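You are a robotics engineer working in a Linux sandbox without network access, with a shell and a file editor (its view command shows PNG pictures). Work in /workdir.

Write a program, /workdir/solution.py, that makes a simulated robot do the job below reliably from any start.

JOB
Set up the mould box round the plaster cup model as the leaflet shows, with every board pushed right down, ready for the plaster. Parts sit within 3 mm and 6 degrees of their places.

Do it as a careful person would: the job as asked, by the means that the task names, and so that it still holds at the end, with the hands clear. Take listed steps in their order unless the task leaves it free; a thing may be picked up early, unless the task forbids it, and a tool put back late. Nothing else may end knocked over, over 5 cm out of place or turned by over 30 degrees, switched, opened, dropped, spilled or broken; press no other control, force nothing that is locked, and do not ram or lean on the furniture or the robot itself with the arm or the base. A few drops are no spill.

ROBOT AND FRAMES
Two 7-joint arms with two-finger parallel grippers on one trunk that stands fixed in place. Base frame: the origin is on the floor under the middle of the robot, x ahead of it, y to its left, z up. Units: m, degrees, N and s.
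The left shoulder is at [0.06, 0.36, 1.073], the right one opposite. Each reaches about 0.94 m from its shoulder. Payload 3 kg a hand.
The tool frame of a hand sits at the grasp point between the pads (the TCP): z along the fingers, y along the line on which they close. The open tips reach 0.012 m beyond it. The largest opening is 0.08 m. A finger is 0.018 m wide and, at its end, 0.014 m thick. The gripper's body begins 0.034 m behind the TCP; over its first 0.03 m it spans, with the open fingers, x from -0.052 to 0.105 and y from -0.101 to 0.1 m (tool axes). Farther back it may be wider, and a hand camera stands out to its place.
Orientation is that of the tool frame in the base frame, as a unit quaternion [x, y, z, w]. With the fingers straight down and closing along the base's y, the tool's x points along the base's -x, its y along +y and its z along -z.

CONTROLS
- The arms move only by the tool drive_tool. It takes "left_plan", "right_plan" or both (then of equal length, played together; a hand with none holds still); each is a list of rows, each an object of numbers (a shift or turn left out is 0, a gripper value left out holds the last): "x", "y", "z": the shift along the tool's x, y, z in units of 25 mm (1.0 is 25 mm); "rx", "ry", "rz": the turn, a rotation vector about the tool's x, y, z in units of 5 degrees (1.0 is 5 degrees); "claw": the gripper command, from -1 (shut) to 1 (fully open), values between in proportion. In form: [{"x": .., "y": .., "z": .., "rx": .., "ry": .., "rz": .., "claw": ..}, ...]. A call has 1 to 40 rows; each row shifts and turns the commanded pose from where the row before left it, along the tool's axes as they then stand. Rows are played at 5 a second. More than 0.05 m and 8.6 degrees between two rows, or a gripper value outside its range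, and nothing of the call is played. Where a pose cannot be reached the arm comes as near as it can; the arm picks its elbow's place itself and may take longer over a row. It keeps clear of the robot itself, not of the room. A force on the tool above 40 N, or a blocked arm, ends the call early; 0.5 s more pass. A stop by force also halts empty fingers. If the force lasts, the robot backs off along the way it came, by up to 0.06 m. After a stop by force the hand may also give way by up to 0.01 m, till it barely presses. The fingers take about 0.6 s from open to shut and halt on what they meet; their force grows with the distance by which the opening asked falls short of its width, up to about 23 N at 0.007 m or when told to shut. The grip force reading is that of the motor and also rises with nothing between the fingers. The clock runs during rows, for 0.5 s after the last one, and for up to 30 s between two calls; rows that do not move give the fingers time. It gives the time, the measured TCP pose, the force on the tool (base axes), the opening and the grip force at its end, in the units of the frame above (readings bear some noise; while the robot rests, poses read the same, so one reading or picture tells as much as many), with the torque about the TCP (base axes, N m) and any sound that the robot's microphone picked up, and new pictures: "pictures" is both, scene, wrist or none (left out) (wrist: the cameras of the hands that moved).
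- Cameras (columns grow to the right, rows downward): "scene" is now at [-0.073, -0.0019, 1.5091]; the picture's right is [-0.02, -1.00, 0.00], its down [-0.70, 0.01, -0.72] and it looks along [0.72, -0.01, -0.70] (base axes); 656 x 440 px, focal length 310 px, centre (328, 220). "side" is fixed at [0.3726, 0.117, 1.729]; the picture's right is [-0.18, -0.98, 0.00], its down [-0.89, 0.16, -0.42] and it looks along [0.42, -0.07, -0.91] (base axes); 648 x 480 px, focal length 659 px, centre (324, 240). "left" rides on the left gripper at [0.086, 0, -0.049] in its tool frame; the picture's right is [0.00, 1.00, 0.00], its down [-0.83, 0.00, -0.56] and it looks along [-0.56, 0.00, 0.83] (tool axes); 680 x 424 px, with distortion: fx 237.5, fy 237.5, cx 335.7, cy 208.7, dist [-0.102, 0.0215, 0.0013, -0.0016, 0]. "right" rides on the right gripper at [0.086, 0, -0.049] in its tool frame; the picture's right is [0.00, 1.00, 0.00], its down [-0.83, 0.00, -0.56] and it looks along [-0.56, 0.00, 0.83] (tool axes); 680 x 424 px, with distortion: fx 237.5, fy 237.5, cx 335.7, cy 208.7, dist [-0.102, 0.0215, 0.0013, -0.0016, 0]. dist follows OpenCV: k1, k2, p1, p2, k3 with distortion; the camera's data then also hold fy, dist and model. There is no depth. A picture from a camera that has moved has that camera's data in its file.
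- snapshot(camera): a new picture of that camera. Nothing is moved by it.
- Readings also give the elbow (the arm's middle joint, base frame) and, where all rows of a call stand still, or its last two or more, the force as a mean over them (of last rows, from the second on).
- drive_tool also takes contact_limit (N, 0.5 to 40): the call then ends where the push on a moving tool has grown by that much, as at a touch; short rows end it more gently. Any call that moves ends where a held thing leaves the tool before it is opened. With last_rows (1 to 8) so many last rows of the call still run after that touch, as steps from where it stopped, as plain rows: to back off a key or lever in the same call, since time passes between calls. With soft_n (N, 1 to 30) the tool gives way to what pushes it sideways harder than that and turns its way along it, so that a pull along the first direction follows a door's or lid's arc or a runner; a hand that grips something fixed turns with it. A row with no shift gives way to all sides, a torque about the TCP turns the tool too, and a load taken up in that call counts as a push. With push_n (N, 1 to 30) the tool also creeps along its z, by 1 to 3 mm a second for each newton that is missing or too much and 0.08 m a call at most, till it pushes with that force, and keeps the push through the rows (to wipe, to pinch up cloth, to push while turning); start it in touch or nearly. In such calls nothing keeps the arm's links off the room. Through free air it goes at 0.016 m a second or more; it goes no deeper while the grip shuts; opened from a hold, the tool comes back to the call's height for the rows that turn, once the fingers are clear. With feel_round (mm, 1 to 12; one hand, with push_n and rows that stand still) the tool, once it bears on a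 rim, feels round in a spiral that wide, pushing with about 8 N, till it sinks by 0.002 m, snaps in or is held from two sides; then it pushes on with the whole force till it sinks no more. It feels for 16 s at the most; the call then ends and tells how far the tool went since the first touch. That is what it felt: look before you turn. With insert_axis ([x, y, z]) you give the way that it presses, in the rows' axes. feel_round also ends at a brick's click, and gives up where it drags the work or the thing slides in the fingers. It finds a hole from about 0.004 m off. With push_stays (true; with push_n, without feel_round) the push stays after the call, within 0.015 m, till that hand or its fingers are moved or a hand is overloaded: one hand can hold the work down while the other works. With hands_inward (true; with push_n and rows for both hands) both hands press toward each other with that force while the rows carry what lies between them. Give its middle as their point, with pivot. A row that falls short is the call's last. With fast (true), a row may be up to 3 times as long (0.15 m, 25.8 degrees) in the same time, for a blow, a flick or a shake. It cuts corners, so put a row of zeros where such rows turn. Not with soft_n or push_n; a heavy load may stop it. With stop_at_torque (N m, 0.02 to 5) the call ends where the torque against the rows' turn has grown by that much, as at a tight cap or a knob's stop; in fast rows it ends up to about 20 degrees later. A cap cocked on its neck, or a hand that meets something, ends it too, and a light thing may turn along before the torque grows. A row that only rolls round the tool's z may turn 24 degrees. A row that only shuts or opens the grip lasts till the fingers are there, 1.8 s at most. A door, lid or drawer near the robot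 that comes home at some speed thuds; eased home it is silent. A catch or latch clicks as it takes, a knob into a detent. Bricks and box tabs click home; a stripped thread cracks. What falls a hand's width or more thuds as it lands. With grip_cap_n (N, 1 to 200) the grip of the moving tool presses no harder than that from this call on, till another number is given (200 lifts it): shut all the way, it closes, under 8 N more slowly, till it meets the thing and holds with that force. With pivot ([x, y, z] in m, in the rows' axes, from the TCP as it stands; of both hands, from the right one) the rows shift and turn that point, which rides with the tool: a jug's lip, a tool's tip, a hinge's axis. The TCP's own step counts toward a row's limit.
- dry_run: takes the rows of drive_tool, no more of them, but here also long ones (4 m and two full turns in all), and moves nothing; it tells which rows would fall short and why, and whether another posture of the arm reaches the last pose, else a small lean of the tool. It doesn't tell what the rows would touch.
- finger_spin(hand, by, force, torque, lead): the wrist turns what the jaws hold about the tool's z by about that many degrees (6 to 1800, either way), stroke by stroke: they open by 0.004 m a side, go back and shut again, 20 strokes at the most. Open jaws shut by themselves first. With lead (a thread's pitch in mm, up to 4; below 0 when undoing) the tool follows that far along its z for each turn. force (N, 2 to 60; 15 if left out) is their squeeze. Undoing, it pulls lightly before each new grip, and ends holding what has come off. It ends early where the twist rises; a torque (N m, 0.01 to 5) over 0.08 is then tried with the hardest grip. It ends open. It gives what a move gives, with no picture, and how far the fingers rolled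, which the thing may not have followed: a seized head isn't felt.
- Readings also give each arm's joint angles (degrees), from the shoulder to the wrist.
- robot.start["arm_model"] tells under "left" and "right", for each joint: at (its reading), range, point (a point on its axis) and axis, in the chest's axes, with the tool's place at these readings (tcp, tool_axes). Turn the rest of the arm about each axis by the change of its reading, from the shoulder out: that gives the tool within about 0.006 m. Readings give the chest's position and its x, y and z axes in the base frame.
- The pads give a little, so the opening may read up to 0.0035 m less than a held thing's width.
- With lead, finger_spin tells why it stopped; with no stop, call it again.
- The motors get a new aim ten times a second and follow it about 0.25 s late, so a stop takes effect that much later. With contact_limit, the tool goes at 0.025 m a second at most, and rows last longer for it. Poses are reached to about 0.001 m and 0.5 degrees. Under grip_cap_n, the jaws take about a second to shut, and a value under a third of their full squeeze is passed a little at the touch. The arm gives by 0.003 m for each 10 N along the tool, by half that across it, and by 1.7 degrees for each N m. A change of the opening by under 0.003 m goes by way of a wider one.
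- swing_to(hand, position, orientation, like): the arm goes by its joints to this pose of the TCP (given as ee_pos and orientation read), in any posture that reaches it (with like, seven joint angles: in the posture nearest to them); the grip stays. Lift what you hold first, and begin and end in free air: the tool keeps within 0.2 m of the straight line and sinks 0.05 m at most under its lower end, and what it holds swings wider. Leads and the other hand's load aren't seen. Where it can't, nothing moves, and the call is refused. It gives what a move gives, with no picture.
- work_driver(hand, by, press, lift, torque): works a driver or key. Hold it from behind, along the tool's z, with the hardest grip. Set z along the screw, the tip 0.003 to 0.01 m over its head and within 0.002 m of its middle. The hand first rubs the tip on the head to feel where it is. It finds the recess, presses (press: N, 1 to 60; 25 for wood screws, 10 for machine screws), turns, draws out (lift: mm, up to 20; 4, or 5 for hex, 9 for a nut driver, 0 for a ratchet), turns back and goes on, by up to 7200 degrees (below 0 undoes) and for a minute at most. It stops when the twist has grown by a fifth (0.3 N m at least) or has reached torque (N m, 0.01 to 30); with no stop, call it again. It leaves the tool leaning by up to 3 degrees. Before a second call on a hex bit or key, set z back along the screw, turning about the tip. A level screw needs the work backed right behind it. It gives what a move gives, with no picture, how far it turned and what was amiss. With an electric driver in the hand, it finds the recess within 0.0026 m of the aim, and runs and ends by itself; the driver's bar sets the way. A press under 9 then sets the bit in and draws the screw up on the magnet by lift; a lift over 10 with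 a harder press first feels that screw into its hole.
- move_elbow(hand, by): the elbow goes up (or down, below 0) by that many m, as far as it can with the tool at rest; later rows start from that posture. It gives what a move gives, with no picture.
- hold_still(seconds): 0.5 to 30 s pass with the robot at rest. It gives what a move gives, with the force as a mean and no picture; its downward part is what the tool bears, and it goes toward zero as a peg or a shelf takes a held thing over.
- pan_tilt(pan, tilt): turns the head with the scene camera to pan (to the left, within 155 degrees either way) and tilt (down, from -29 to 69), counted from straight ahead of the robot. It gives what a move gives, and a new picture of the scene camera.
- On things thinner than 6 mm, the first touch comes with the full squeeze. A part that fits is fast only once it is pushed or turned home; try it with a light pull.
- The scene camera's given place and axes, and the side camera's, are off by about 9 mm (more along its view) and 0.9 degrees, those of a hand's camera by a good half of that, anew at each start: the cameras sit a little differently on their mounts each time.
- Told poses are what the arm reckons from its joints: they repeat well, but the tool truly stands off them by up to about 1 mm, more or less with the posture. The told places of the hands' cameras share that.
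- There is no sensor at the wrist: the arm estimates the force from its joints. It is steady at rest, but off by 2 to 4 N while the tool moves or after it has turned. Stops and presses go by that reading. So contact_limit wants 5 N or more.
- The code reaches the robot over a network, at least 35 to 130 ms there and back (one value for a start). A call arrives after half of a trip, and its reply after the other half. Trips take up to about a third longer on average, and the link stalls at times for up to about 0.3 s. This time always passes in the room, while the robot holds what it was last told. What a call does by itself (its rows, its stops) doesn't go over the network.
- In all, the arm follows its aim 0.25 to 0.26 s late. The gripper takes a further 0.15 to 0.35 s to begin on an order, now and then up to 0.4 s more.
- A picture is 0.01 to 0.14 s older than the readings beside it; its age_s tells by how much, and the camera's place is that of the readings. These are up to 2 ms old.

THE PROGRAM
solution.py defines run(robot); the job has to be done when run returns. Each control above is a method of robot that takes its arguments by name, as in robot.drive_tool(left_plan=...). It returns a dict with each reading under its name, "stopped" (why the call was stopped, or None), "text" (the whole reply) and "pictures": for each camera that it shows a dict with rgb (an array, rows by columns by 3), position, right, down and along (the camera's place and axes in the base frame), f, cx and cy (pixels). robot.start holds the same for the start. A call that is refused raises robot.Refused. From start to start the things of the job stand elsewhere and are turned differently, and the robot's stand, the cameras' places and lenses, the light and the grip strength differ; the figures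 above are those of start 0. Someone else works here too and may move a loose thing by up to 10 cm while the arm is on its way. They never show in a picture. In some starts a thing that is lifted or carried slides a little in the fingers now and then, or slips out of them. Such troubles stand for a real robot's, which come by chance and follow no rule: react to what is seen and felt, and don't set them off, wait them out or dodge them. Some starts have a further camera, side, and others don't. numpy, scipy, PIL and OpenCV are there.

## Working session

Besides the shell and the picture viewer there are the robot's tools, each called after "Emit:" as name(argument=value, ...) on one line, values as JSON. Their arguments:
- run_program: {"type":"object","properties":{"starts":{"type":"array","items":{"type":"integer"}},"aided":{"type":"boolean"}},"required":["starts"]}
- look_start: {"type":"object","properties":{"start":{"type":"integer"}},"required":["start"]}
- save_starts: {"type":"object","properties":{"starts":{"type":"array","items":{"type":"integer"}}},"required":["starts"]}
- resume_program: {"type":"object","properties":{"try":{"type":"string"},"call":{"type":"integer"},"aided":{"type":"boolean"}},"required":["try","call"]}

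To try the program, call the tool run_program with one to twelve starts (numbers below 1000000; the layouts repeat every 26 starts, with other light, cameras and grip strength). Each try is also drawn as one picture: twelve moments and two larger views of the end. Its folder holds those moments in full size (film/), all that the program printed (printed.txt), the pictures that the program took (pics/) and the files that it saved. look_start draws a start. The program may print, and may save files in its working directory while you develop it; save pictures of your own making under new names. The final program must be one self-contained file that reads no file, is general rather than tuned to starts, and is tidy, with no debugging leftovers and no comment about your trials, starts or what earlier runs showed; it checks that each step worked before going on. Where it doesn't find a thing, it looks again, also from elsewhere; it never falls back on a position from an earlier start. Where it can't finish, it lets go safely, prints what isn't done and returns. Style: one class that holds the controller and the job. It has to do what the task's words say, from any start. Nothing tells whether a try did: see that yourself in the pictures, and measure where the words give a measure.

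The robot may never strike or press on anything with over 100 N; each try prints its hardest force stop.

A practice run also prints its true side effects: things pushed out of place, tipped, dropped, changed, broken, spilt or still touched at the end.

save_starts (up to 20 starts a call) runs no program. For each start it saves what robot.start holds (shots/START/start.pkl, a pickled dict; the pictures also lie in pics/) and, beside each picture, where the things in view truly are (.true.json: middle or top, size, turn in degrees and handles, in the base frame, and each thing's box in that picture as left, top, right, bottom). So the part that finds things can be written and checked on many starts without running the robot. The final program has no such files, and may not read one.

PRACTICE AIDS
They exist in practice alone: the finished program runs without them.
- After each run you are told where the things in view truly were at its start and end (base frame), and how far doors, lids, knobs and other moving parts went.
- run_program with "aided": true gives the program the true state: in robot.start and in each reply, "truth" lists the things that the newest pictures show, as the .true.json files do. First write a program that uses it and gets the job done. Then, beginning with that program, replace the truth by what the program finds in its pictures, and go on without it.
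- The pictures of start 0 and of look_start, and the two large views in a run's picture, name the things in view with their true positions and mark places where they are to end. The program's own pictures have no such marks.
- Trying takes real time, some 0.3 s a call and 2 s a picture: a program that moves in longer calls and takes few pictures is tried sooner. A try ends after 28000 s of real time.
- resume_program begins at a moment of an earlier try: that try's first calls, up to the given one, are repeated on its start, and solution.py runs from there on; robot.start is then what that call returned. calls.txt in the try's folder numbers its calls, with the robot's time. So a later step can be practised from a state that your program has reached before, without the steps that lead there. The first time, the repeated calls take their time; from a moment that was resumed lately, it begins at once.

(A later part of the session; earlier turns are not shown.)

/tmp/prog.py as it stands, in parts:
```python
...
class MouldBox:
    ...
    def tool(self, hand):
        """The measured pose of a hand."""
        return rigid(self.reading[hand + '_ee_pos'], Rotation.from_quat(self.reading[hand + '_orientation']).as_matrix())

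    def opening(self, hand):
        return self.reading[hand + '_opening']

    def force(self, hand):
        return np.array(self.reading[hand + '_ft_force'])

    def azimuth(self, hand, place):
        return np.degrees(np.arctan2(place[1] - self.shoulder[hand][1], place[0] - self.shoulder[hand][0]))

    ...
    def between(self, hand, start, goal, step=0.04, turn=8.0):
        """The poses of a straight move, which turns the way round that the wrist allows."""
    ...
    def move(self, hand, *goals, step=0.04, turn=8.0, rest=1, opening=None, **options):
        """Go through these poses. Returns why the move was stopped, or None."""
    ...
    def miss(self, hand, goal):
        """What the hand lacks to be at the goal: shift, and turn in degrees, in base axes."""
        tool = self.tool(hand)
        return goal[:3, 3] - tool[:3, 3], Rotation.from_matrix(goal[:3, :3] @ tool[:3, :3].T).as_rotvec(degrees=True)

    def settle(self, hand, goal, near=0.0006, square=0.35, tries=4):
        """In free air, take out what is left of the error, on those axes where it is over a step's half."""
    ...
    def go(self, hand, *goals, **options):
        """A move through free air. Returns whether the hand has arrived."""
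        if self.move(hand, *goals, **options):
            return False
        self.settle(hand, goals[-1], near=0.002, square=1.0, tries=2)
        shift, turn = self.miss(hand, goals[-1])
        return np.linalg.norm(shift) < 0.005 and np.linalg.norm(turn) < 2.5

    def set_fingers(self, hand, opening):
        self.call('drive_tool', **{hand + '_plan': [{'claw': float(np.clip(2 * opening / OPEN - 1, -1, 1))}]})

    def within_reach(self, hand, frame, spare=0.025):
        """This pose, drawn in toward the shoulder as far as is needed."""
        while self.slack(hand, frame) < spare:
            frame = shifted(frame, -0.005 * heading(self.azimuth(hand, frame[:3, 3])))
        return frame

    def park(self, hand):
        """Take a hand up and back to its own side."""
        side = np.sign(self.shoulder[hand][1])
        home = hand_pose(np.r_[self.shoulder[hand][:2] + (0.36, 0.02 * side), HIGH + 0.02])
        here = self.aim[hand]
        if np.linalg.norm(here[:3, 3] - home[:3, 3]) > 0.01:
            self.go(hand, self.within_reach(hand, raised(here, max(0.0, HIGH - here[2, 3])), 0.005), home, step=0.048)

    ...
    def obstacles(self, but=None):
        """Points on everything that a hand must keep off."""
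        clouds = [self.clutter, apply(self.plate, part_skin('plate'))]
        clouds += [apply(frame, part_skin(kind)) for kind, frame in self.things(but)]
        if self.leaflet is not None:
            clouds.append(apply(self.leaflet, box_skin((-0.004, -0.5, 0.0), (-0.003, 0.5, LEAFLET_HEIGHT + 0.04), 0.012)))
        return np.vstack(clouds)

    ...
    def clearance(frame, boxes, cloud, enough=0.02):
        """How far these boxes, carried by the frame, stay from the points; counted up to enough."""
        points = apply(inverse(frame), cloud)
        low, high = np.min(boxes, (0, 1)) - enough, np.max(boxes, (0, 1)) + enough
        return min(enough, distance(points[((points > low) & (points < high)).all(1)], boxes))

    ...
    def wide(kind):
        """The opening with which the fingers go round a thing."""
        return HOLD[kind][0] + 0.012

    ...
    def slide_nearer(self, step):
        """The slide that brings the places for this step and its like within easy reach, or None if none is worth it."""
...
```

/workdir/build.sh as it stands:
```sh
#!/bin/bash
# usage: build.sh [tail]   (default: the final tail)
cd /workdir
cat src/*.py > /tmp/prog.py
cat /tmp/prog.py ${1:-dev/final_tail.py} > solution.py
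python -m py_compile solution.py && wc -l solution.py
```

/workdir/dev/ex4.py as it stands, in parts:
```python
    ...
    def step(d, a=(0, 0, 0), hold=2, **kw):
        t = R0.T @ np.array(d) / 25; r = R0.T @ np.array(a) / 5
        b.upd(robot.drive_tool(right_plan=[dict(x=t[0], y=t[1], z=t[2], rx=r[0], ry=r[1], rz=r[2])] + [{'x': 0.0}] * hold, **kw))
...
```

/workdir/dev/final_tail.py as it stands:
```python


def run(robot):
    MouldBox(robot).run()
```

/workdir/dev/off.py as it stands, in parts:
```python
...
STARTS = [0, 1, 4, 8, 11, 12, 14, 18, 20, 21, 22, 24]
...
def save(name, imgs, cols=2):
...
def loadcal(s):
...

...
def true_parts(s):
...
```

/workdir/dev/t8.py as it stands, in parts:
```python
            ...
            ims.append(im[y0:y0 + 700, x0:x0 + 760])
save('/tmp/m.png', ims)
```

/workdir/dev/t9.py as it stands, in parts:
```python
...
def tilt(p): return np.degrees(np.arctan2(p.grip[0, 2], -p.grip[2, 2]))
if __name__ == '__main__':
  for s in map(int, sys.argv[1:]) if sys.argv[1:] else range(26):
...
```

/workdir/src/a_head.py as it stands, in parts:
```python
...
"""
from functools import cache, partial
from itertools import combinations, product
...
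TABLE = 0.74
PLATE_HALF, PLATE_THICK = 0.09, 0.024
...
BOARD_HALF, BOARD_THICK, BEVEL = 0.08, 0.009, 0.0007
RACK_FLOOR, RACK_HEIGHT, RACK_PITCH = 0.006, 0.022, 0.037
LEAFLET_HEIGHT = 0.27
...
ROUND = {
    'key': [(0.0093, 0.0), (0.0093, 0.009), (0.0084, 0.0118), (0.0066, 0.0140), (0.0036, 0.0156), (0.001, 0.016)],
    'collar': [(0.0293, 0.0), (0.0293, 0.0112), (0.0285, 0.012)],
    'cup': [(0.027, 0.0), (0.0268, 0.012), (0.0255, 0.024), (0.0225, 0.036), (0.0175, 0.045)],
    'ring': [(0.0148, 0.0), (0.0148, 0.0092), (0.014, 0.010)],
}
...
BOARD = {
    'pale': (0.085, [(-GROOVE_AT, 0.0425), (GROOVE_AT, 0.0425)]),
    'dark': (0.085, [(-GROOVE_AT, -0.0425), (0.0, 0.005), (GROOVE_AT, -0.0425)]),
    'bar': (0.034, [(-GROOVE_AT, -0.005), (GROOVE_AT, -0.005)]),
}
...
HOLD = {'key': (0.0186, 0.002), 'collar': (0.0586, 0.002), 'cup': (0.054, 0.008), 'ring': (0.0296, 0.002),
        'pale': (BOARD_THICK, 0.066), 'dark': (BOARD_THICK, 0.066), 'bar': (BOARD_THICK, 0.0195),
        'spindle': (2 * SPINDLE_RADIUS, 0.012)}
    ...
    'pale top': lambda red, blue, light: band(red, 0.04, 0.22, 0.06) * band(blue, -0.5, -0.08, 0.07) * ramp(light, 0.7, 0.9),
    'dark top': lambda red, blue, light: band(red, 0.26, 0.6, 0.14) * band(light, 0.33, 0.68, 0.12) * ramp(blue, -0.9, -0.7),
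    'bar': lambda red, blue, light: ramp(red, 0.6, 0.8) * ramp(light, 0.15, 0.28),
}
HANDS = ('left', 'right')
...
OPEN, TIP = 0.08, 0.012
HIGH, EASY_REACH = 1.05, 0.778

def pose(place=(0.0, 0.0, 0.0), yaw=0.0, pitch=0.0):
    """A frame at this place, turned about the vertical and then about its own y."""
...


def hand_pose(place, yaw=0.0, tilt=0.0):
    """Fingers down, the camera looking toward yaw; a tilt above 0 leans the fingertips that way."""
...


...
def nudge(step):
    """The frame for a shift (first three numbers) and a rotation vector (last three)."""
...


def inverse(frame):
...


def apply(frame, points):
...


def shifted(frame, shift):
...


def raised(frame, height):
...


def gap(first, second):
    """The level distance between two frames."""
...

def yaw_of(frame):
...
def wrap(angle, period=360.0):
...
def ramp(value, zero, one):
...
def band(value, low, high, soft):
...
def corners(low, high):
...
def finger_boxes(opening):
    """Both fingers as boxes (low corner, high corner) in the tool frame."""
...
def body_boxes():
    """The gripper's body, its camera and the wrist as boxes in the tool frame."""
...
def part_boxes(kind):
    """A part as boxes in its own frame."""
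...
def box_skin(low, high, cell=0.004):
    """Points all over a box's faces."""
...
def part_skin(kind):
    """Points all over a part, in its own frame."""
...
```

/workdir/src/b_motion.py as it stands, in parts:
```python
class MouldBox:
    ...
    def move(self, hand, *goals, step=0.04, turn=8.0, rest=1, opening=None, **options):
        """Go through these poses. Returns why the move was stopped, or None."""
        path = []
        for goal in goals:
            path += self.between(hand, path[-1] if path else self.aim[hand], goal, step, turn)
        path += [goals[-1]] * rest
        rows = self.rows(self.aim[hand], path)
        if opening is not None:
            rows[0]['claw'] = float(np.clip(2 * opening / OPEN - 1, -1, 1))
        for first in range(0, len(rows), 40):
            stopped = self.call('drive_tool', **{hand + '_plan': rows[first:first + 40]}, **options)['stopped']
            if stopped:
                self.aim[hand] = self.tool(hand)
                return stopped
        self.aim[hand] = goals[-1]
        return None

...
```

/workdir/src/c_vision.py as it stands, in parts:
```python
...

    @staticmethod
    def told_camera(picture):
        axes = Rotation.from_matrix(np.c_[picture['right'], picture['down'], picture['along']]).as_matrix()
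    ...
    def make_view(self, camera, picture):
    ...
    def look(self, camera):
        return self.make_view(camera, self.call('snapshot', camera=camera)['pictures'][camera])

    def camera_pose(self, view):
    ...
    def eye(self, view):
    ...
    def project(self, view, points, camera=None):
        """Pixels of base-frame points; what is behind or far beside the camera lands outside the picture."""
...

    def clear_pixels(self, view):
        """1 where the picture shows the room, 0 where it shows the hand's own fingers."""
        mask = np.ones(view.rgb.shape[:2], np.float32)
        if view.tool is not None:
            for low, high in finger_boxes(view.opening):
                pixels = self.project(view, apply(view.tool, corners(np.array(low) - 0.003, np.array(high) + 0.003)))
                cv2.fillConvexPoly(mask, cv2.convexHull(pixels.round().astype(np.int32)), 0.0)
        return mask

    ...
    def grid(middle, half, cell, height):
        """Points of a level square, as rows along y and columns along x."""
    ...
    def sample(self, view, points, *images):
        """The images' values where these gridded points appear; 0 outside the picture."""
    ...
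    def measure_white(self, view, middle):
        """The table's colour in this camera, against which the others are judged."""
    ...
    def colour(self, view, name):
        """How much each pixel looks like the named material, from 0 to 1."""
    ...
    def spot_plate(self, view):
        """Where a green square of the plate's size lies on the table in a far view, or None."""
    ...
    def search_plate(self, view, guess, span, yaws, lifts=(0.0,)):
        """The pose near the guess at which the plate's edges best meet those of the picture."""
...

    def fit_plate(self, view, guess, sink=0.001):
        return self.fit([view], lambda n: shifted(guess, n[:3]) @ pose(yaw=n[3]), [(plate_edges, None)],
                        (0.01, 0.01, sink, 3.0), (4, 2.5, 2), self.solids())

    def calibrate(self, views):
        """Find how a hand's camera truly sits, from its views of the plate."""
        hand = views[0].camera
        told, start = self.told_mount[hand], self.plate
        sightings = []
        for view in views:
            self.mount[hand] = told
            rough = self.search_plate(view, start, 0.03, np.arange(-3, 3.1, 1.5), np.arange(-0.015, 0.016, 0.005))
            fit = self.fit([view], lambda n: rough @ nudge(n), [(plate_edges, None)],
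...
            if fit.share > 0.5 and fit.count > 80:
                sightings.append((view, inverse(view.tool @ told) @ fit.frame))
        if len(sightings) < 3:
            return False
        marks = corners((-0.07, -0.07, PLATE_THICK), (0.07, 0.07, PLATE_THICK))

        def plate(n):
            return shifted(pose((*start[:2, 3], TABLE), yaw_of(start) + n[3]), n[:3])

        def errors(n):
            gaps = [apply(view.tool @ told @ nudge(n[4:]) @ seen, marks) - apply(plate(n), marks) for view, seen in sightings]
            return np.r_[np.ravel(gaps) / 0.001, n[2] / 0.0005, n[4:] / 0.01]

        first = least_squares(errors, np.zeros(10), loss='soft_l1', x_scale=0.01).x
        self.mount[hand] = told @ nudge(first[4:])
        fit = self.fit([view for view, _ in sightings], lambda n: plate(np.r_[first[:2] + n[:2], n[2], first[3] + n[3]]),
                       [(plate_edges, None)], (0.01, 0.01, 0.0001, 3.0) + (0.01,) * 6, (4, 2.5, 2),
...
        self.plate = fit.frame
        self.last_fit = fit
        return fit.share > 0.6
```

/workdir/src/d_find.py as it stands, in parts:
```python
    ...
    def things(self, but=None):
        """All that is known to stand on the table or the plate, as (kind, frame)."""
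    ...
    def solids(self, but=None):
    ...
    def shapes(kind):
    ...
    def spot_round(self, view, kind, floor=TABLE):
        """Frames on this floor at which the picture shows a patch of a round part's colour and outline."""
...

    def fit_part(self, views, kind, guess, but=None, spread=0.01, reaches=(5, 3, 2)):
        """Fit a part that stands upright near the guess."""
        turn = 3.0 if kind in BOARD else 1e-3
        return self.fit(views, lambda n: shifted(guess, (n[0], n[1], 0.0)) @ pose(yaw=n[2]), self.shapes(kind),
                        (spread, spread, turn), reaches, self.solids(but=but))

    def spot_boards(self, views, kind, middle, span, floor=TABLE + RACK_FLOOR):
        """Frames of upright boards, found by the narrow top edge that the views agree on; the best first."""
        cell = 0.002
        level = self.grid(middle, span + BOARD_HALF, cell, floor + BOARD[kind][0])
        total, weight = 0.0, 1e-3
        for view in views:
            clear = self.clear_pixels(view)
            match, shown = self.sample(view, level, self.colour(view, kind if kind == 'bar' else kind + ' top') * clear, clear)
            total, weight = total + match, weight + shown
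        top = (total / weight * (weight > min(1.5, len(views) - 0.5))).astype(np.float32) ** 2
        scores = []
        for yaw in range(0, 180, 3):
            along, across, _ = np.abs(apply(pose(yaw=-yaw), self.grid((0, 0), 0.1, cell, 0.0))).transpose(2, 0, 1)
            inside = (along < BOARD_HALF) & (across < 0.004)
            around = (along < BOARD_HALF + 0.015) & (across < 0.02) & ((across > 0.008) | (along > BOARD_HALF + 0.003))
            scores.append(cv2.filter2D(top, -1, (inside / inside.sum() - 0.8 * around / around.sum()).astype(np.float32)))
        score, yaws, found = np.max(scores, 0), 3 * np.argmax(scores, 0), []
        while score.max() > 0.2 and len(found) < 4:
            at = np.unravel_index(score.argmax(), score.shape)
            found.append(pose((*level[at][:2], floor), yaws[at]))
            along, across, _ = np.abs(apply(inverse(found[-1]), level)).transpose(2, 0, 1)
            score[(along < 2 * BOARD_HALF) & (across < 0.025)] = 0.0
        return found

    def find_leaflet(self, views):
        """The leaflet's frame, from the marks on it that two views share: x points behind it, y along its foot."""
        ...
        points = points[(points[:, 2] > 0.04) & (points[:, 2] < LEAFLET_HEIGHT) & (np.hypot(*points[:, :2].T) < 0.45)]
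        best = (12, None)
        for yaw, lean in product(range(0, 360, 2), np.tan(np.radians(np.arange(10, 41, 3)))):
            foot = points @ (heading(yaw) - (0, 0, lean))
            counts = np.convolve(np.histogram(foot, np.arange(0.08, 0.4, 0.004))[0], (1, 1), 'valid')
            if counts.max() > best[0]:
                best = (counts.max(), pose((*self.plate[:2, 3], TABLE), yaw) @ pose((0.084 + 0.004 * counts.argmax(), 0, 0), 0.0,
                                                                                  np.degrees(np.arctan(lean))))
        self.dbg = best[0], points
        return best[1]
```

```bash
cd /workdir && python - <<'EOF'
p='src/a_head.py'
s=open(p).read()
s=s.replace("'pale': (BOARD_THICK, 0.066), 'dark': (BOARD_THICK, 0.066)","'pale': (BOARD_THICK, 0.067), 'dark': (BOARD_THICK, 0.067)")
s=s.replace("HIGH, EASY_REACH = 1.05, 0.778","HIGH, HOVER, EASY_REACH = 1.05, 0.06, 0.778")
open(p,'w').write(s)

p='src/c_vision.py'
s=open(p).read()
old=s[s.index("    def clear_pixels("):s.index("    @staticmethod\n    def grid")]
s=s.replace(old,'''    def clear_pixels(self, view, bodies=()):
        """1 where the picture shows the room, 0 on the hand's own fingers and on these clouds of points."""
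        mask = np.ones(view.rgb.shape[:2], np.float32)
        if view.tool is not None:
            bodies = [*bodies] + [apply(view.tool, corners(np.array(low) - 0.003, np.array(high) + 0.003))
                                  for low, high in finger_boxes(view.opening)]
        for body in bodies:
            ahead = apply(inverse(self.camera_pose(view)), body)
            body = body[np.hypot(*ahead[:, :2].T) < 2.6 * ahead[:, 2]]
            if len(body):
                cv2.fillConvexPoly(mask, cv2.convexHull(self.project(view, body).round().astype(np.int32)), 0.0)
        return mask

''')
old=s[s.index("    def fit_plate("):s.index("    def calibrate(")]
s=s.replace(old,'''    def fit_plate(self, view, guess, held=()):
        self.plate = guess
        return self.fit([view], lambda n: shifted(guess, n[:3]) @ pose(yaw=n[3]), [(plate_edges, None)],
                        (0.01, 0.01, 0.0005, 3.0), (4, 2.5, 2), self.solids() + list(held))

    def follow_plate(self, view, held=()):
        """Bring the plate's pose up to date from one picture. Returns whether it was seen."""
        before = self.plate
        for span, yaws in ((0.0, ()), (0.02, np.arange(-6, 6.1, 2)), (0.13, np.arange(-45, 45, 3))):
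            self.plate = before
            fit = self.fit_plate(view, self.search_plate(view, before, span, yaws) if span else before, held)
            if fit.share > 0.62 and fit.count > 50:
                self.plate = fit.frame
                return True
        self.plate = before
        return False

''')
open(p,'w').write(s)

p='src/d_find.py'
s=open(p).read()
old=s[s.index("    def fit_part("):s.index("    def spot_boards(")]
s=s.replace(old,'''    def fit_part(self, views, kind, guess, but=None):
        """Fit a part that stands upright near the guess."""
        if kind not in BOARD:
            return self.fit(views, lambda n: shifted(guess, (*n, 0.0)), self.shapes(kind), (0.01, 0.01), (5, 3, 2), self.solids(but))
        rack = [(guess, [((-0.056, -0.09, -RACK_FLOOR), (0.056, 0.09, RACK_HEIGHT - RACK_FLOOR))])]
        return self.fit(views, lambda n: shifted(guess, n[:3]) @ pose(yaw=n[3]), self.shapes(kind),
                        (0.01, 0.01, 0.0005, 3.0), (8, 5, 3, 2), self.solids(but) + rack)

''')
s=s.replace("        self.dbg = best[0], points\n","")
s+='''
    def find_round(self, views, kind):
        """The round parts of a kind that several views agree on, the surest first."""
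        spots = [(number, frame) for number, view in enumerate(views) for frame in self.spot_round(view, kind)]
        found = []
        while spots:
            groups = [[spot for spot in spots if gap(spot[1], frame) < 0.005] for _, frame in spots]
            group = max(groups, key=len)
            eyes = np.array([self.eye(views[number]) for number, _ in group])
            spots = [spot for spot in spots if gap(spot[1], group[0][1]) > 0.012]
            if np.ptp(eyes, axis=0).max() > 0.06:
                fit = self.fit_part([views[number] for number, _ in group], kind, group[0][1])
                if fit.share > 0.6 and np.abs(apply(inverse(self.plate), fit.frame[:3, 3])[:2]).max() > PLATE_HALF:
                    found.append(fit.frame)
        return found

    def find_clutter(self, views):
        """Points over those spots of the table that no view shows bare and no known thing accounts for."""
        level = self.grid(self.plate[:3, 3], 0.42, 0.004, TABLE)
        bodies = [apply(frame, part_skin(kind)) for kind, frame in self.things() + [('plate', self.plate)]]
        bare, covered = 0.0, 0.0
        for view in views:
            clear = cv2.erode(self.clear_pixels(view, bodies), np.ones((7, 7)), borderValue=0)
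            table, shown = self.sample(view, level, self.colour(view, 'table'), clear)
            bare, covered = bare + (shown > 0.99) * table, covered + (shown > 0.99) * (1.0 - table)
        taken = cv2.morphologyEx(((covered > 0.7) & (bare < 0.5 + 0.15 * covered)).astype(np.uint8), cv2.MORPH_OPEN, np.ones((2, 2)))
        points = level[taken > 0] + (0.0, 0.0, RACK_HEIGHT)
        if self.leaflet is not None:
            points = points[apply(inverse(self.leaflet), points)[:, 0] < 0.0]
        return points

    def take_stock(self, views):
        """Note every loose part, and all else that is in the way, from these views. Returns the kinds that are short."""
        wanted = Counter(step.kind for step in self.steps if not step.done)
        self.loose = []
        for kind, count in wanted.items():
            frames = self.spot_boards(views, kind, self.plate[:3, 3], 0.4) if kind in BOARD else self.find_round(views, kind)
            frames = [frame for frame in frames if np.abs(apply(inverse(self.plate), frame[:3, 3])[:2]).max() > PLATE_HALF]
            self.loose += [Record(kind=kind, frame=frame) for frame in frames[:count]]
        for part in [part for part in self.loose if part.kind in BOARD]:
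            fit = self.fit_part(views, part.kind, part.frame, part)
            part.frame, part.share = fit.frame, fit.share
        self.loose = [part for part in self.loose if part.kind not in BOARD or part.share > 0.35]
        self.clutter = self.find_clutter(views)
        return wanted - Counter(part.kind for part in self.loose)
'''
open(p,'w').write(s)
p='src/a_head.py'
s=open(p).read()
s=s.replace("from functools import","from collections import Counter\nfrom functools import")
open(p,'w').write(s)
EOF
cd dev && cat > t10.py <<'EOF'
from off import *
ims = []
def worldmap(m, T=()):
    im = np.full((420, 420, 3), 255, np.uint8); c = m.plate[:2, 3]
    def put(P, col):
        for p in P:
            u = (int(210 - (p[1] - c[1]) * 500), int(210 - (p[0] - c[0]) * 500)); cv2.circle(im, u, 1, col, -1)
    put(m.clutter, (150, 150, 150)); put(apply(m.plate, part_skin('plate')), (0, 150, 100))
    for k, f in m.things(): put(apply(f, part_skin(k)), dict(key=(230, 200, 0), collar=(0, 0, 255), cup=(255, 0, 255), ring=(0, 0, 0), pale=(255, 170, 90), dark=(100, 50, 0), bar=(255, 0, 0), spindle=(0, 0, 0))[k])
    return im
if __name__ == '__main__':
  for s in STARTS:
    m, log = loadcal(s); T = true_parts(s)
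    vs = [v for v in log['views'][:-1] if v.tag == 'high' and (s != 22 or v.camera == 'left')]
    t0 = time.time()
    m.leaflet = m.find_leaflet(vs[:4])
    short = m.take_stock(vs)
    print(s, dict(short), ' '.join('%s%.1f%s' % (p.kind[:2], 1000 * min(gap(p.frame, t.frame) for t in T if t.kind == p.kind), '(%.2f)' % p.share if p.kind in BOARD else '') for p in m.loose), '%.1fs' % (time.time() - t0))
    ims.append(worldmap(m))
  save('/tmp/m.png', ims, 4)
EOF
python t10.py
```

```text
0 {} ke0.4 ke0.1 ke0.1 ke0.2 co0.1 cu0.5 ri0.3 pa0.5(0.84) pa1.1(0.81) da1.5(0.54) da1.7(0.71) ba0.6(0.90) 8.5s
1 {} ke0.8 ke0.5 ke0.4 ke0.3 co0.3 cu0.5 ri1.1 pa1.0(0.84) pa1.5(0.78) da1.4(0.63) da2.3(0.78) ba1.0(0.89) 8.4s
4 {} ke0.5 ke0.8 ke0.2 ke0.1 co0.6 cu0.6 ri0.7 pa1.9(0.74) pa1.6(0.74) da1.4(0.57) da2.2(0.75) ba1.5(0.87) 8.6s
8 {} ke0.3 ke0.5 ke0.2 ke0.5 co0.7 cu0.4 ri0.2 pa0.3(0.87) pa0.2(0.82) da0.8(0.59) da0.5(0.78) ba0.3(0.87) 8.7s
11 {} ke0.8 ke0.7 ke0.5 ke1.2 co0.2 cu0.7 ri0.9 pa1.7(0.71) pa1.1(0.70) da4.2(0.52) da0.9(0.70) ba1.7(0.84) 8.4s
12 {} ke0.5 ke0.9 ke0.2 ke0.6 co0.1 cu0.5 ri0.4 pa1.1(0.82) pa1.3(0.79) da1.7(0.59) da1.5(0.71) ba1.0(0.85) 8.1s
14 {} ke0.2 ke0.6 ke0.3 ke0.6 co0.6 cu0.7 ri0.8 pa1.2(0.80) pa0.7(0.81) da2.8(0.58) da1.6(0.82) ba0.4(0.83) 8.1s
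18 {'dark': 1} ke0.1 ke0.7 ke0.2 ke0.1 co1.6 cu1.1 ri0.7 pa0.4(0.70) pa0.4(0.77) da0.5(0.46) ba0.1(0.57) 8.4s
20 {} ke0.9 ke0.2 ke0.4 ke1.2 co1.0 cu0.5 ri0.2 pa0.9(0.76) pa0.6(0.70) da0.6(0.52) da0.5(0.60) ba0.7(0.89) 10.1s
21 {} ke0.4 ke0.1 ke0.2 ke0.1 co0.9 cu0.4 ri0.6 pa0.3(0.85) pa0.4(0.87) da1.1(0.64) da0.5(0.91) ba0.8(0.87) 9.6s
22 {} ke2.6 ke2.2 ke1.4 ke1.6 co2.0 cu1.5 ri1.9 pa2.0(0.86) pa1.8(0.83) da2.6(0.62) da6.4(0.47) ba2.2(0.93) 5.7s
24 {} ke0.8 ke0.2 ke0.7 ke0.2 co0.3 cu1.1 ri1.2 pa0.7(0.81) pa0.5(0.75) da1.2(0.49) da1.0(0.71) ba0.9(0.86) 8.2s
```

View /tmp/m.png

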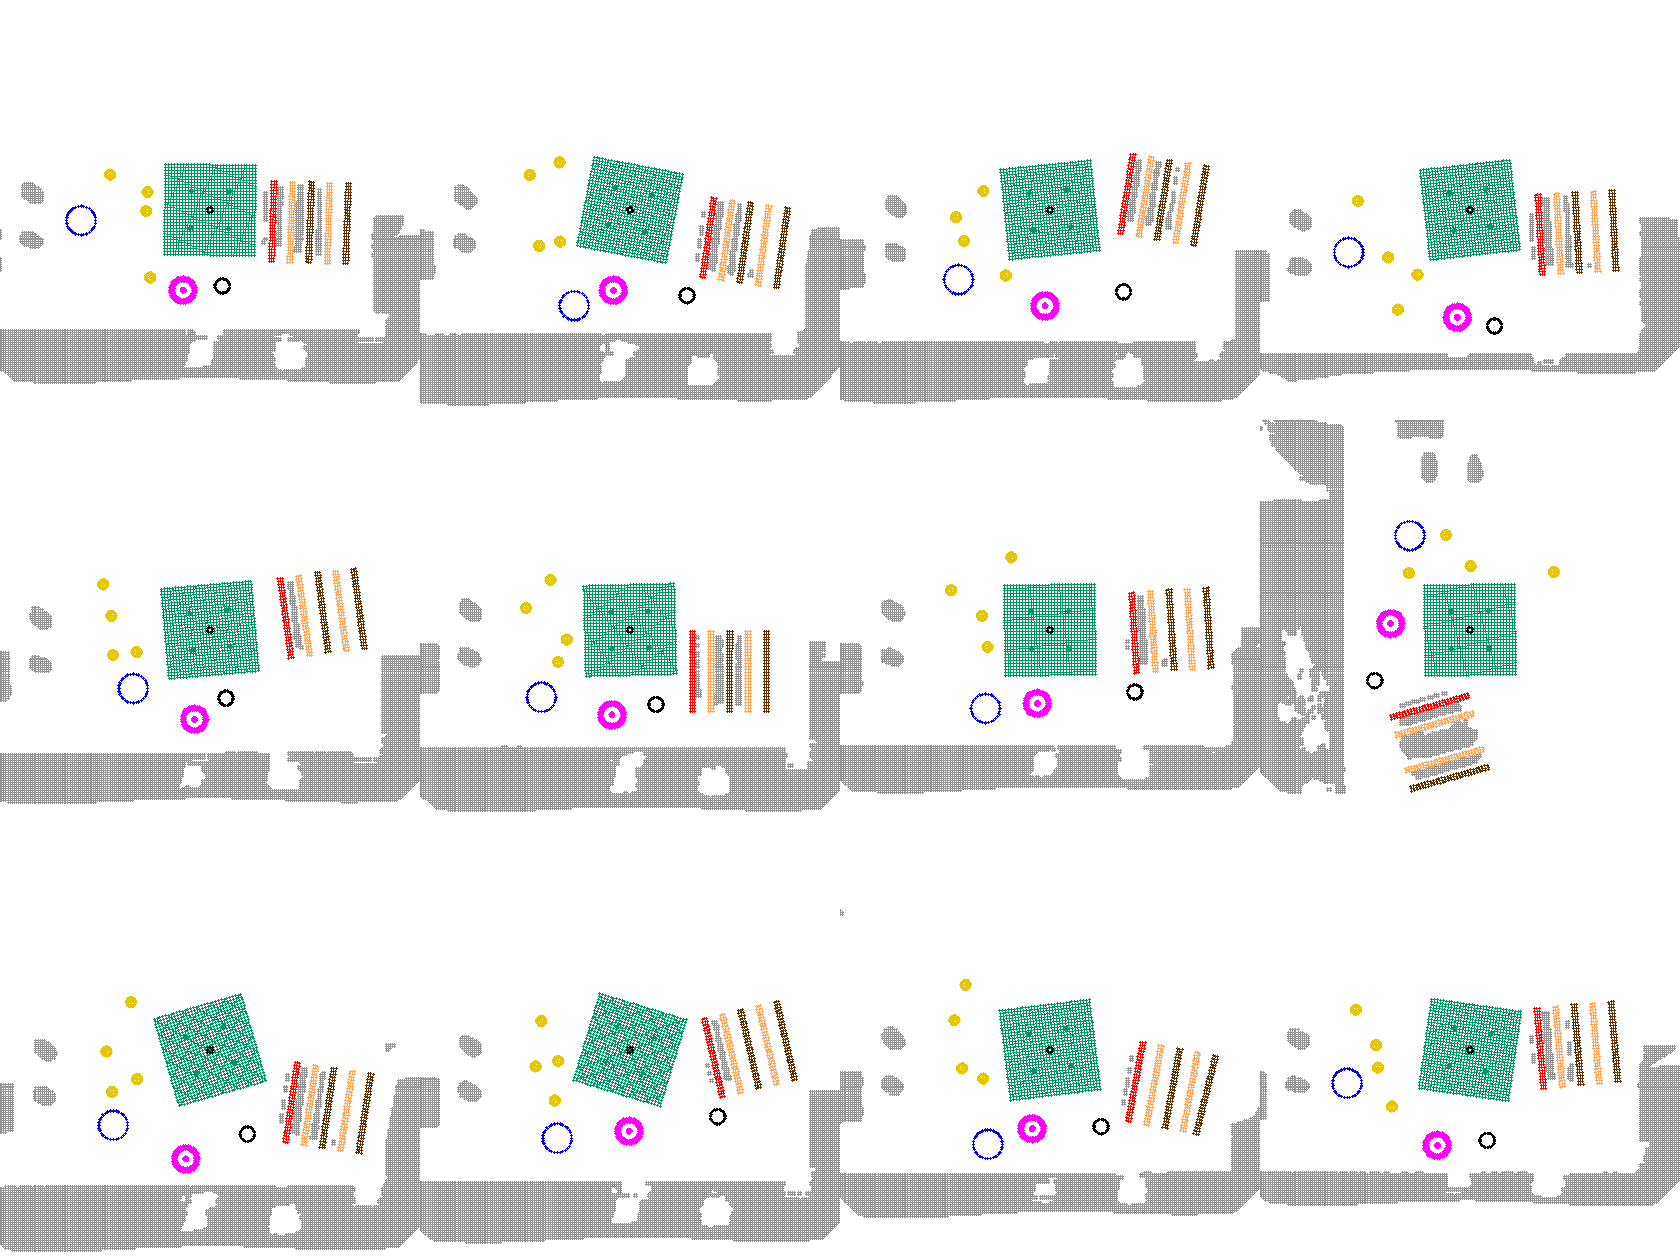

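```bash
cd /workdir && python - <<'EOF'
p='src/d_find.py'
s=open(p).read()
s=s.replace("""        self.clutter = self.find_clutter(views)
""","""        slot = box_skin((-RACK_HALF, -RACK_PITCH / 2, RACK_HEIGHT - RACK_FLOOR - 0.001), (RACK_HALF, RACK_PITCH / 2, RACK_HEIGHT - RACK_FLOOR))
        self.clutter = np.vstack([self.find_clutter(views)] + [apply(part.frame, slot) for part in self.loose if part.kind in BOARD])
""")
s=s.replace("((-0.056, -0.09, -RACK_FLOOR), (0.056, 0.09, RACK_HEIGHT - RACK_FLOOR))","((-RACK_HALF, -0.09, -RACK_FLOOR), (RACK_HALF, 0.09, RACK_HEIGHT - RACK_FLOOR))")
s+='''
    def locate(self, view, part):
        """Where a part that was last seen close by stands now, or None."""
        if part.kind in BOARD:
            frames = self.spot_boards([view], part.kind, part.frame[:3, 3], 0.02, part.frame[2, 3])
            frames = [part.frame] + [frame @ pose(yaw=180.0 * (abs(wrap(yaw_of(frame) - yaw_of(part.frame))) > 90)) for frame in frames]
        else:
            frames = self.spot_round(view, part.kind)
        for frame in sorted(frames, key=lambda frame: gap(frame, part.frame)):
            fit = self.fit_part([view], part.kind, frame, part)
            if gap(fit.frame, part.frame) < 0.012 and fit.share > 0.55 and fit.count > 20:
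                return fit.frame
        return None
'''
open(p,'w').write(s)
p='src/a_head.py'
s=open(p).read()
s=s.replace("RACK_FLOOR, RACK_HEIGHT, RACK_PITCH = 0.006, 0.022, 0.037","RACK_HALF, RACK_FLOOR, RACK_HEIGHT, RACK_PITCH = 0.055, 0.006, 0.022, 0.037")
s=s.replace("    'dark top': lambda red, blue, light: band(red, 0.26, 0.6, 0.14) * band(light, 0.33, 0.68, 0.12) * ramp(blue, -0.9, -0.7),\n","    'dark top': lambda red, blue, light: band(red, 0.26, 0.6, 0.14) * band(light, 0.33, 0.68, 0.12) * ramp(blue, -0.9, -0.7),\n")
open(p,'w').write(s)

p='src/c_vision.py'
s=open(p).read()
old=s[s.index("    def calibrate("):]
new='''    def calibrate(self, views):
        """Find how a hand's camera truly sits, from its views of the plate. Returns whether they all agree."""
        hand = views[0].camera
        told, start = self.told_mount[hand], self.plate
        self.mount[hand] = told
        sightings = []
        for view in views:
            rough = self.search_plate(view, start, 0.03, np.arange(-3, 3.1, 1.5), np.arange(-0.015, 0.016, 0.005))
            fit = self.fit([view], lambda n: rough @ nudge(n), [(plate_edges, None)],
                           (0.01, 0.01, 0.01, 0.02, 0.02, 0.05), (5, 3, 2), self.solids())
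            if fit.share < 0.5 or fit.count < 80:
                return False
            sightings.append((view, inverse(view.tool @ told) @ fit.frame))
        marks = corners((-0.07, -0.07, PLATE_THICK), (0.07, 0.07, PLATE_THICK))

        def plate(n):
            return shifted(pose((*start[:2, 3], TABLE), yaw_of(start) + n[3]), n[:3])

        def errors(n):
            gaps = [apply(view.tool @ told @ nudge(n[4:]) @ seen, marks) - apply(plate(n), marks) for view, seen in sightings]
            return np.r_[np.ravel(gaps) / 0.001, n[2] / 0.0005, n[4:] / 0.01]

        first = least_squares(errors, np.zeros(10), loss='soft_l1', x_scale=0.01).x
        self.mount[hand] = told @ nudge(first[4:])
        fit = self.fit(views, lambda n: plate(np.r_[first[:2] + n[:2], n[2], first[3] + n[3]]),
                       [(plate_edges, None)], (0.01, 0.01, 0.0001, 3.0) + (0.01,) * 6, (4, 2.5, 2),
                       self.solids(), mounts=lambda n: told @ nudge(first[4:] + n[4:]))
        self.plate = fit.frame
        return fit.share > 0.7 and all(gap(self.fit_plate(view, fit.frame).frame, fit.frame) < 0.001 for view in views)
'''
s=s.replace(old,new)
open(p,'w').write(s)
EOF
cat > src/f_job.py <<'EOF'

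    # ------------------------------------------------------------------ getting ready

    def note(self, *words):
        pass

    def take_over(self, hand):
        """Make room for this hand by parking the other."""
        if hand != self.active:
            self.park(HANDS[1 - HANDS.index(hand)])
            self.active = hand

    def view_from(self, hand, frame):
        self.go(hand, self.within_reach(hand, frame), rest=2)
        return self.look(hand)

    def rise(self, hand):
        self.take_over(hand)
        here = self.aim[hand]
        if here[2, 3] < HIGH - 0.02:
            self.go(hand, self.within_reach(hand, raised(here, HIGH - here[2, 3]), 0.005), opening=OPEN)

    def find_plate(self):
        """Find the plate roughly with the head's camera, looking about if need be."""
        self.plate = self.spot_plate(self.make_view('scene', self.robot.start['pictures']['scene']))
        for pan in (0, 35, -35, 70, -70):
            if self.plate is not None:
                break
            for hand in HANDS:
                self.park(hand)
            self.plate = self.spot_plate(self.make_view('scene', self.call('pan_tilt', pan=pan, tilt=45)['pictures']['scene']))
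        return self.plate is not None

    def set_up_camera(self, hand):
        """Calibrate a hand's camera on the plate."""
        self.rise(hand)
        side = np.sign(self.shoulder[hand][1])
        for attempt in range(4):
            x, y, _ = self.plate[:3, 3]
            views = [self.view_from(hand, hand_pose((x - 0.08 - 0.04 * attempt, y, HIGH - 0.02), -10 * side))]
            self.white[hand] = self.measure_white(views[0], (x, y))
            self.plate = self.search_plate(views[0], self.plate, 0.14, np.arange(-45, 45, 3))
            x, y, _ = self.plate[:3, 3]
            ahead = self.azimuth(hand, (x, y)) + 20 * side
            for z, yaw, tilt in ((0.88, 60, 0), (0.88, -60, 0), (0.87, 0, 18), (0.89, 0, -14)):
                views.append(self.view_from(hand, hand_pose((x, y, z), ahead + yaw, tilt)))
            good = self.calibrate(views)
            self.note('calibrated', hand, good, self.plate[:3, 3], yaw_of(self.plate))
            if good:
                return True
            self.rise(hand)
        return False

    def survey(self, hand):
        """Look over the table from above until every part that is still wanted has been found."""
        self.rise(hand)
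        side, views = np.sign(self.shoulder[hand][1]), []
        for scale, yaw in ((1.0, 0), (0.6, -50), (1.5, 40)):
            for x, y in ((-0.10, 0.17), (-0.27, 0.08), (-0.27, -0.10), (-0.10, -0.19), (-0.02, 0.0)):
                spot = self.middle + (scale * x, scale * y * side, 0.0)
                views.append(self.view_from(hand, hand_pose((*spot[:2], HIGH - 0.01), side * yaw, -8)))
            self.follow_plate(views[-1])
            if self.leaflet is None:
                self.leaflet = self.find_leaflet(views[-5:])
            short = self.take_stock(views)
            self.note('survey', dict(short), [(p.kind, p.frame[:2, 3].round(3).tolist()) for p in self.loose])
            if not short:
                return True
        return False

    # ------------------------------------------------------------------ handling

    def travel(self, hand, goal, opening=None, load=None):
        """Go to a pose by the lowest way that keeps the hand and its load clear of everything."""
        self.take_over(hand)
        start, cloud = self.aim[hand], self.obstacles()
        bodies = [(np.eye(4), finger_boxes(max(self.opening(hand), opening or 0.0)) + body_boxes())]
        if load is not None:
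            bodies.append((inverse(load.grip), part_boxes(load.kind)))
        for height in np.arange(max(start[2, 3], goal[2, 3]), HIGH + 0.1, 0.015):
            up, over = (raised(end, height - end[2, 3]) for end in (start, goal))
            path = [self.within_reach(hand, frame, 0.004) for frame in [up] + self.between(hand, up, over, 0.035)]
            if all(self.clearance(frame @ offset, boxes, cloud) > 0.014 for frame in path for offset, boxes in bodies):
                break
        return self.go(hand, path[0], *path, path[-1], goal, opening=opening, rest=2, step=0.036)

    def choose(self, step):
        """The loose part and the plan that suit this step best."""
        plans = [(self.plan(step.kind, part.frame, self.plate @ step.seat, part), part)
                 for part in self.loose if part.kind == step.kind]
        return min((pair for pair in plans if pair[0]), key=lambda pair: pair[0].cost, default=(None, None))

    def grasp(self, hand, kind, goal):
        """Go straight down round a thing and shut the fingers. Returns whether they hold its width."""
        self.settle(hand, raised(goal, self.aim[hand][2, 3] - goal[2, 3]), tries=1)
        stopped = self.move(hand, goal, step=0.02, contact_limit=8.0)
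        if not stopped:
            self.settle(hand, goal, tries=1)
            self.set_fingers(hand, 0.0)
        self.note('grasp', kind, stopped, self.miss(hand, goal), self.opening(hand), self.force(hand))
        return not stopped and self.holds(hand, kind)

    def holds(self, hand, kind):
        return -0.004 < self.opening(hand) - HOLD[kind][0] < 0.0015

    def let_go(self, hand, kind, lift=HOVER):
        self.set_fingers(hand, self.wide(kind))
        self.aim[hand] = self.tool(hand)
        self.go(hand, self.within_reach(hand, raised(self.aim[hand], lift), 0.003), step=0.02, rest=2)

    def slide_plate(self, slide):
        """Draw the plate over the table by its spindle, or by the cup once that is on."""
        cup = [step for step in self.steps if step.kind == 'cup' and step.done]
        kind, seat, but = ('cup', cup[0].seat, cup[0]) if cup else ('spindle', pose((0.0, 0.0, PLATE_THICK + 0.012)), 'spindle')
        before = self.plate
        plan = self.plan(kind, before @ seat, shifted(before @ seat, slide), but, turns=False)
        self.note('slide', slide, plan and (plan.hand, plan.cost))
        if plan is None:
            return False
        hand = plan.hand
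        self.travel(hand, raised(plan.pick, HOVER), self.wide(kind))
        if not self.follow_plate(self.look(hand)) or gap(self.plate, before) > 0.006:
            return False
        goal = shifted(plan.pick, self.plate[:3, 3] - before[:3, 3])
        if self.grasp(hand, kind, goal):
            stopped = self.move(hand, shifted(goal, slide), step=0.012, rest=2)
            self.note('slid', stopped, self.force(hand))
            self.plate = shifted(self.plate, (self.tool(hand)[:3, 3] - goal[:3, 3]) * (1, 1, 0))
        self.let_go(hand, kind)
        return self.follow_plate(self.look(hand))

    def pick(self, plan, part):
        hand = plan.hand
        self.travel(hand, raised(plan.pick, HOVER), self.wide(part.kind))
        found = self.locate(self.look(hand), part)
        self.note('hover', part.kind, None if found is None else found[:3, 3] - part.frame[:3, 3])
        if found is None:
            return None
        turn = inverse(part.frame) @ plan.pick @ inverse(plan.grip)
        part.frame = found
        frame = found @ turn
        if not self.grasp(hand, part.kind, frame @ plan.grip):
            self.let_go(hand, part.kind)
            return None
        held = inverse(self.tool(hand)) @ frame
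        held = pose((held[0, 3], 0.0, held[2, 3]), 0.0, np.degrees(np.arctan2(held[0, 2], held[2, 2])))
        self.loose = [other for other in self.loose if other is not part]
        load = Record(kind=part.kind, grip=inverse(held))
        self.load = load
        self.look(hand)
        self.move(hand, raised(self.aim[hand], HOVER if part.kind in ROUND else 0.03), step=0.015)
        return load

    def put(self, plan, load, step):
        hand = plan.hand
        turn = pose(yaw=yaw_of(inverse(self.plate @ step.seat) @ plan.place @ inverse(plan.grip)))

        def goal():
            return self.plate @ step.seat @ turn @ load.grip

        above = step.depth + 0.008
        self.travel(hand, raised(goal(), above), load=load)
        before = self.plate
        seen = self.follow_plate(self.look(hand), [(self.tool(hand) @ inverse(load.grip), part_boxes(load.kind))])
        self.note('over seat', seen, self.plate[:3, 3] - before[:3, 3], yaw_of(self.plate) - yaw_of(before), self.opening(hand))
        self.move(hand, raised(goal(), above))
        self.settle(hand, raised(goal(), above))
        self.note('settled', self.miss(hand, raised(goal(), above)), self.force(hand))
        stopped = self.move(hand, raised(goal(), -0.001), step=0.004, contact_limit=8.0)
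        self.note('inserted', stopped, self.miss(hand, goal()), self.force(hand))
        if self.miss(hand, goal())[0][2] < -0.002:
            axis = self.tool(hand)[:3, :3].T @ (0.0, 0.0, -1.0)
            reply = self.call('drive_tool', **{hand + '_plan': [{}] * 3}, push_n=12.0, feel_round=3.0, insert_axis=axis.tolist())
            self.note('felt', reply['text'][:500], self.miss(hand, goal()))
        self.look(hand)
        self.let_go(hand, load.kind)
        step.done = True
        self.look(hand)

    def run(self):
        self.find_plate()
        for hand in HANDS[::-1]:
            self.set_up_camera(hand)
        self.middle = self.plate[:3, 3]
        self.survey(self.active)
        self.plate = self.plate @ pose(yaw=90.0 * round((yaw_of(self.leaflet) - yaw_of(self.plate)) / 90.0))
        for step in self.steps:
            for attempt in range(3):
                slide = self.slide_nearer(step)
                if slide is not None:
                    self.slide_plate(slide)
                plan, part = self.choose(step)
                self.note('STEP', step.kind, plan and (plan.hand, plan.cost))
                if plan is None:
                    return
                load = self.pick(plan, part)
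                if load:
                    self.put(plan, load, step)
                    break
                self.survey(self.active)
        for hand in HANDS:
            self.park(hand)
EOF
cat > dev/tail.py <<'EOF'


import copy, pickle, time, traceback
np.set_printoptions(precision=4, suppress=True, linewidth=200)


class Logged(MouldBox):
    def __init__(self, robot):
        self.log, self.lines, self.count = [], [], 0
        super().__init__(robot)

    def state(self):
        return copy.deepcopy({k: v for k, v in vars(self).items() if k not in ('robot', 'log', 'lines', 'reading', 'clutter')})

    def call(self, control, **arguments):
        self.count += 1
        reply = super().call(control, **arguments)
        if reply.get('stopped') or reply.get('sound'):
            self.note('  !', control, reply.get('stopped'), reply.get('sound'))
        return reply

    def look(self, camera):
        view = super().look(camera)
        kept = copy.copy(view)
        kept.colours = {}
        self.log.append(dict(view=kept, call=self.count, state=self.state(), clutter=self.clutter, truth=self.reading.get('truth')))
        self.lines.append('      [view %d call %d]' % (len(self.log) - 1, self.count))
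        return view

    def note(self, *words):
        self.lines.append('%4d %6.1f ' % (self.count, self.reading['time']) + ' '.join('%.4f' % w if isinstance(w, float) else str(w) for w in words).replace('array', ''))


def run(robot):
    job = Logged(robot)
    try:
        job.run()
    except Exception:
        print(traceback.format_exc())
    pickle.dump(dict(start=dict(robot.start), log=job.log, end=job.state()), open('log.pkl', 'wb'))
    open('notes.txt', 'w').write('\n'.join(job.lines) + '\n')
EOF
./build.sh dev/tail.py
```

```text
1214 solution.py
```

Emit:
run_program(starts=[0], aided=true)

```text
start 0: the program ran to its end; ended at 442 s after 259 calls; force stops 0; side effects: none; picture: runs/008_start0/film.png
truly, at the start (base frame, m): casting plate middle [0.782, 0.047, 0.769], turned -91.0 degrees; mould key middle [0.647, 0.167, 0.748], turned -118.0 degrees; mould key middle [0.78, 0.175, 0.748], turned -90.0 degrees; mould key middle [0.853, 0.247, 0.748], turned -115.0 degrees; mould key middle [0.818, 0.172, 0.748], turned -67.0 degrees; pouring collar middle [0.761, 0.305, 0.746], turned -82.0 degrees; plaster cup model middle [0.622, 0.101, 0.766], turned -95.0 degrees; foot ring middle [0.63, 0.023, 0.745], turned -92.0 degrees; pale cottle board middle [0.758, -0.115, 0.788], turned -2.0 degrees; dark cottle board middle [0.757, -0.152, 0.788], turned -2.0 degrees; pale cottle board middle [0.755, -0.189, 0.788], turned -2.0 degrees; dark cottle board middle [0.754, -0.226, 0.788], turned -2.0 degrees; bridge bar middle [0.759, -0.078, 0.763], turned -2.0 degrees; board rack middle [0.757, -0.152, 0.751], turned -92.0 degrees; colour pot middle [0.715, 0.392, 0.75], turned -84.0 degrees; colour pot middle [0.805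, 0.39, 0.75], turned -84.0 degrees
truly, at the end (base frame, m): casting plate middle [0.748, 0.057, 0.769], turned -87.0 degrees; mould key middle [0.787, 0.022, 0.772], turned -100.0 degrees; mould key middle [0.713, 0.018, 0.772], turned -118.0 degrees; mould key middle [0.783, 0.096, 0.772], turned -156.0 degrees; mould key middle [0.709, 0.092, 0.772], turned -49.0 degrees; pouring collar middle [0.748, 0.056, 0.77], turned -109.0 degrees; plaster cup model middle [0.748, 0.056, 0.802], turned -152.0 degrees; foot ring middle [0.63, 0.023, 0.745], turned -92.0 degrees; pale cottle board middle [0.817, 0.059, 0.802], turned -87.0 degrees; dark cottle board middle [0.746, -0.004, 0.844], turned 2.0 degrees; pale cottle board middle [0.693, 0.054, 0.802], turned 92.0 degrees; dark cottle board middle [0.757, 0.116, 0.819], turned 3.0 degrees; bridge bar middle [0.759, -0.078, 0.763], turned -2.0 degrees; board rack middle [0.757, -0.152, 0.751], turned -92.0 degrees; mould box leaflet middle [1.057, 0.146, 0.873], turned -95.0 degrees; brown mailer right front ear middle [0.615, 0.547, 0.741], turned to -0.0 degrees (shut 90.0, open 0.0)
truly, parts that move: brown mailer right front ear turns from 90 (shut) to 0 (open) degrees: -0 at the start, -0 to -0 on the way, -0 at the end; brown mailer right inner wall turns from 90 (shut) to 0 (open) degrees: 0 at the start, 0 to 0 on the way, 0 at the end
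```

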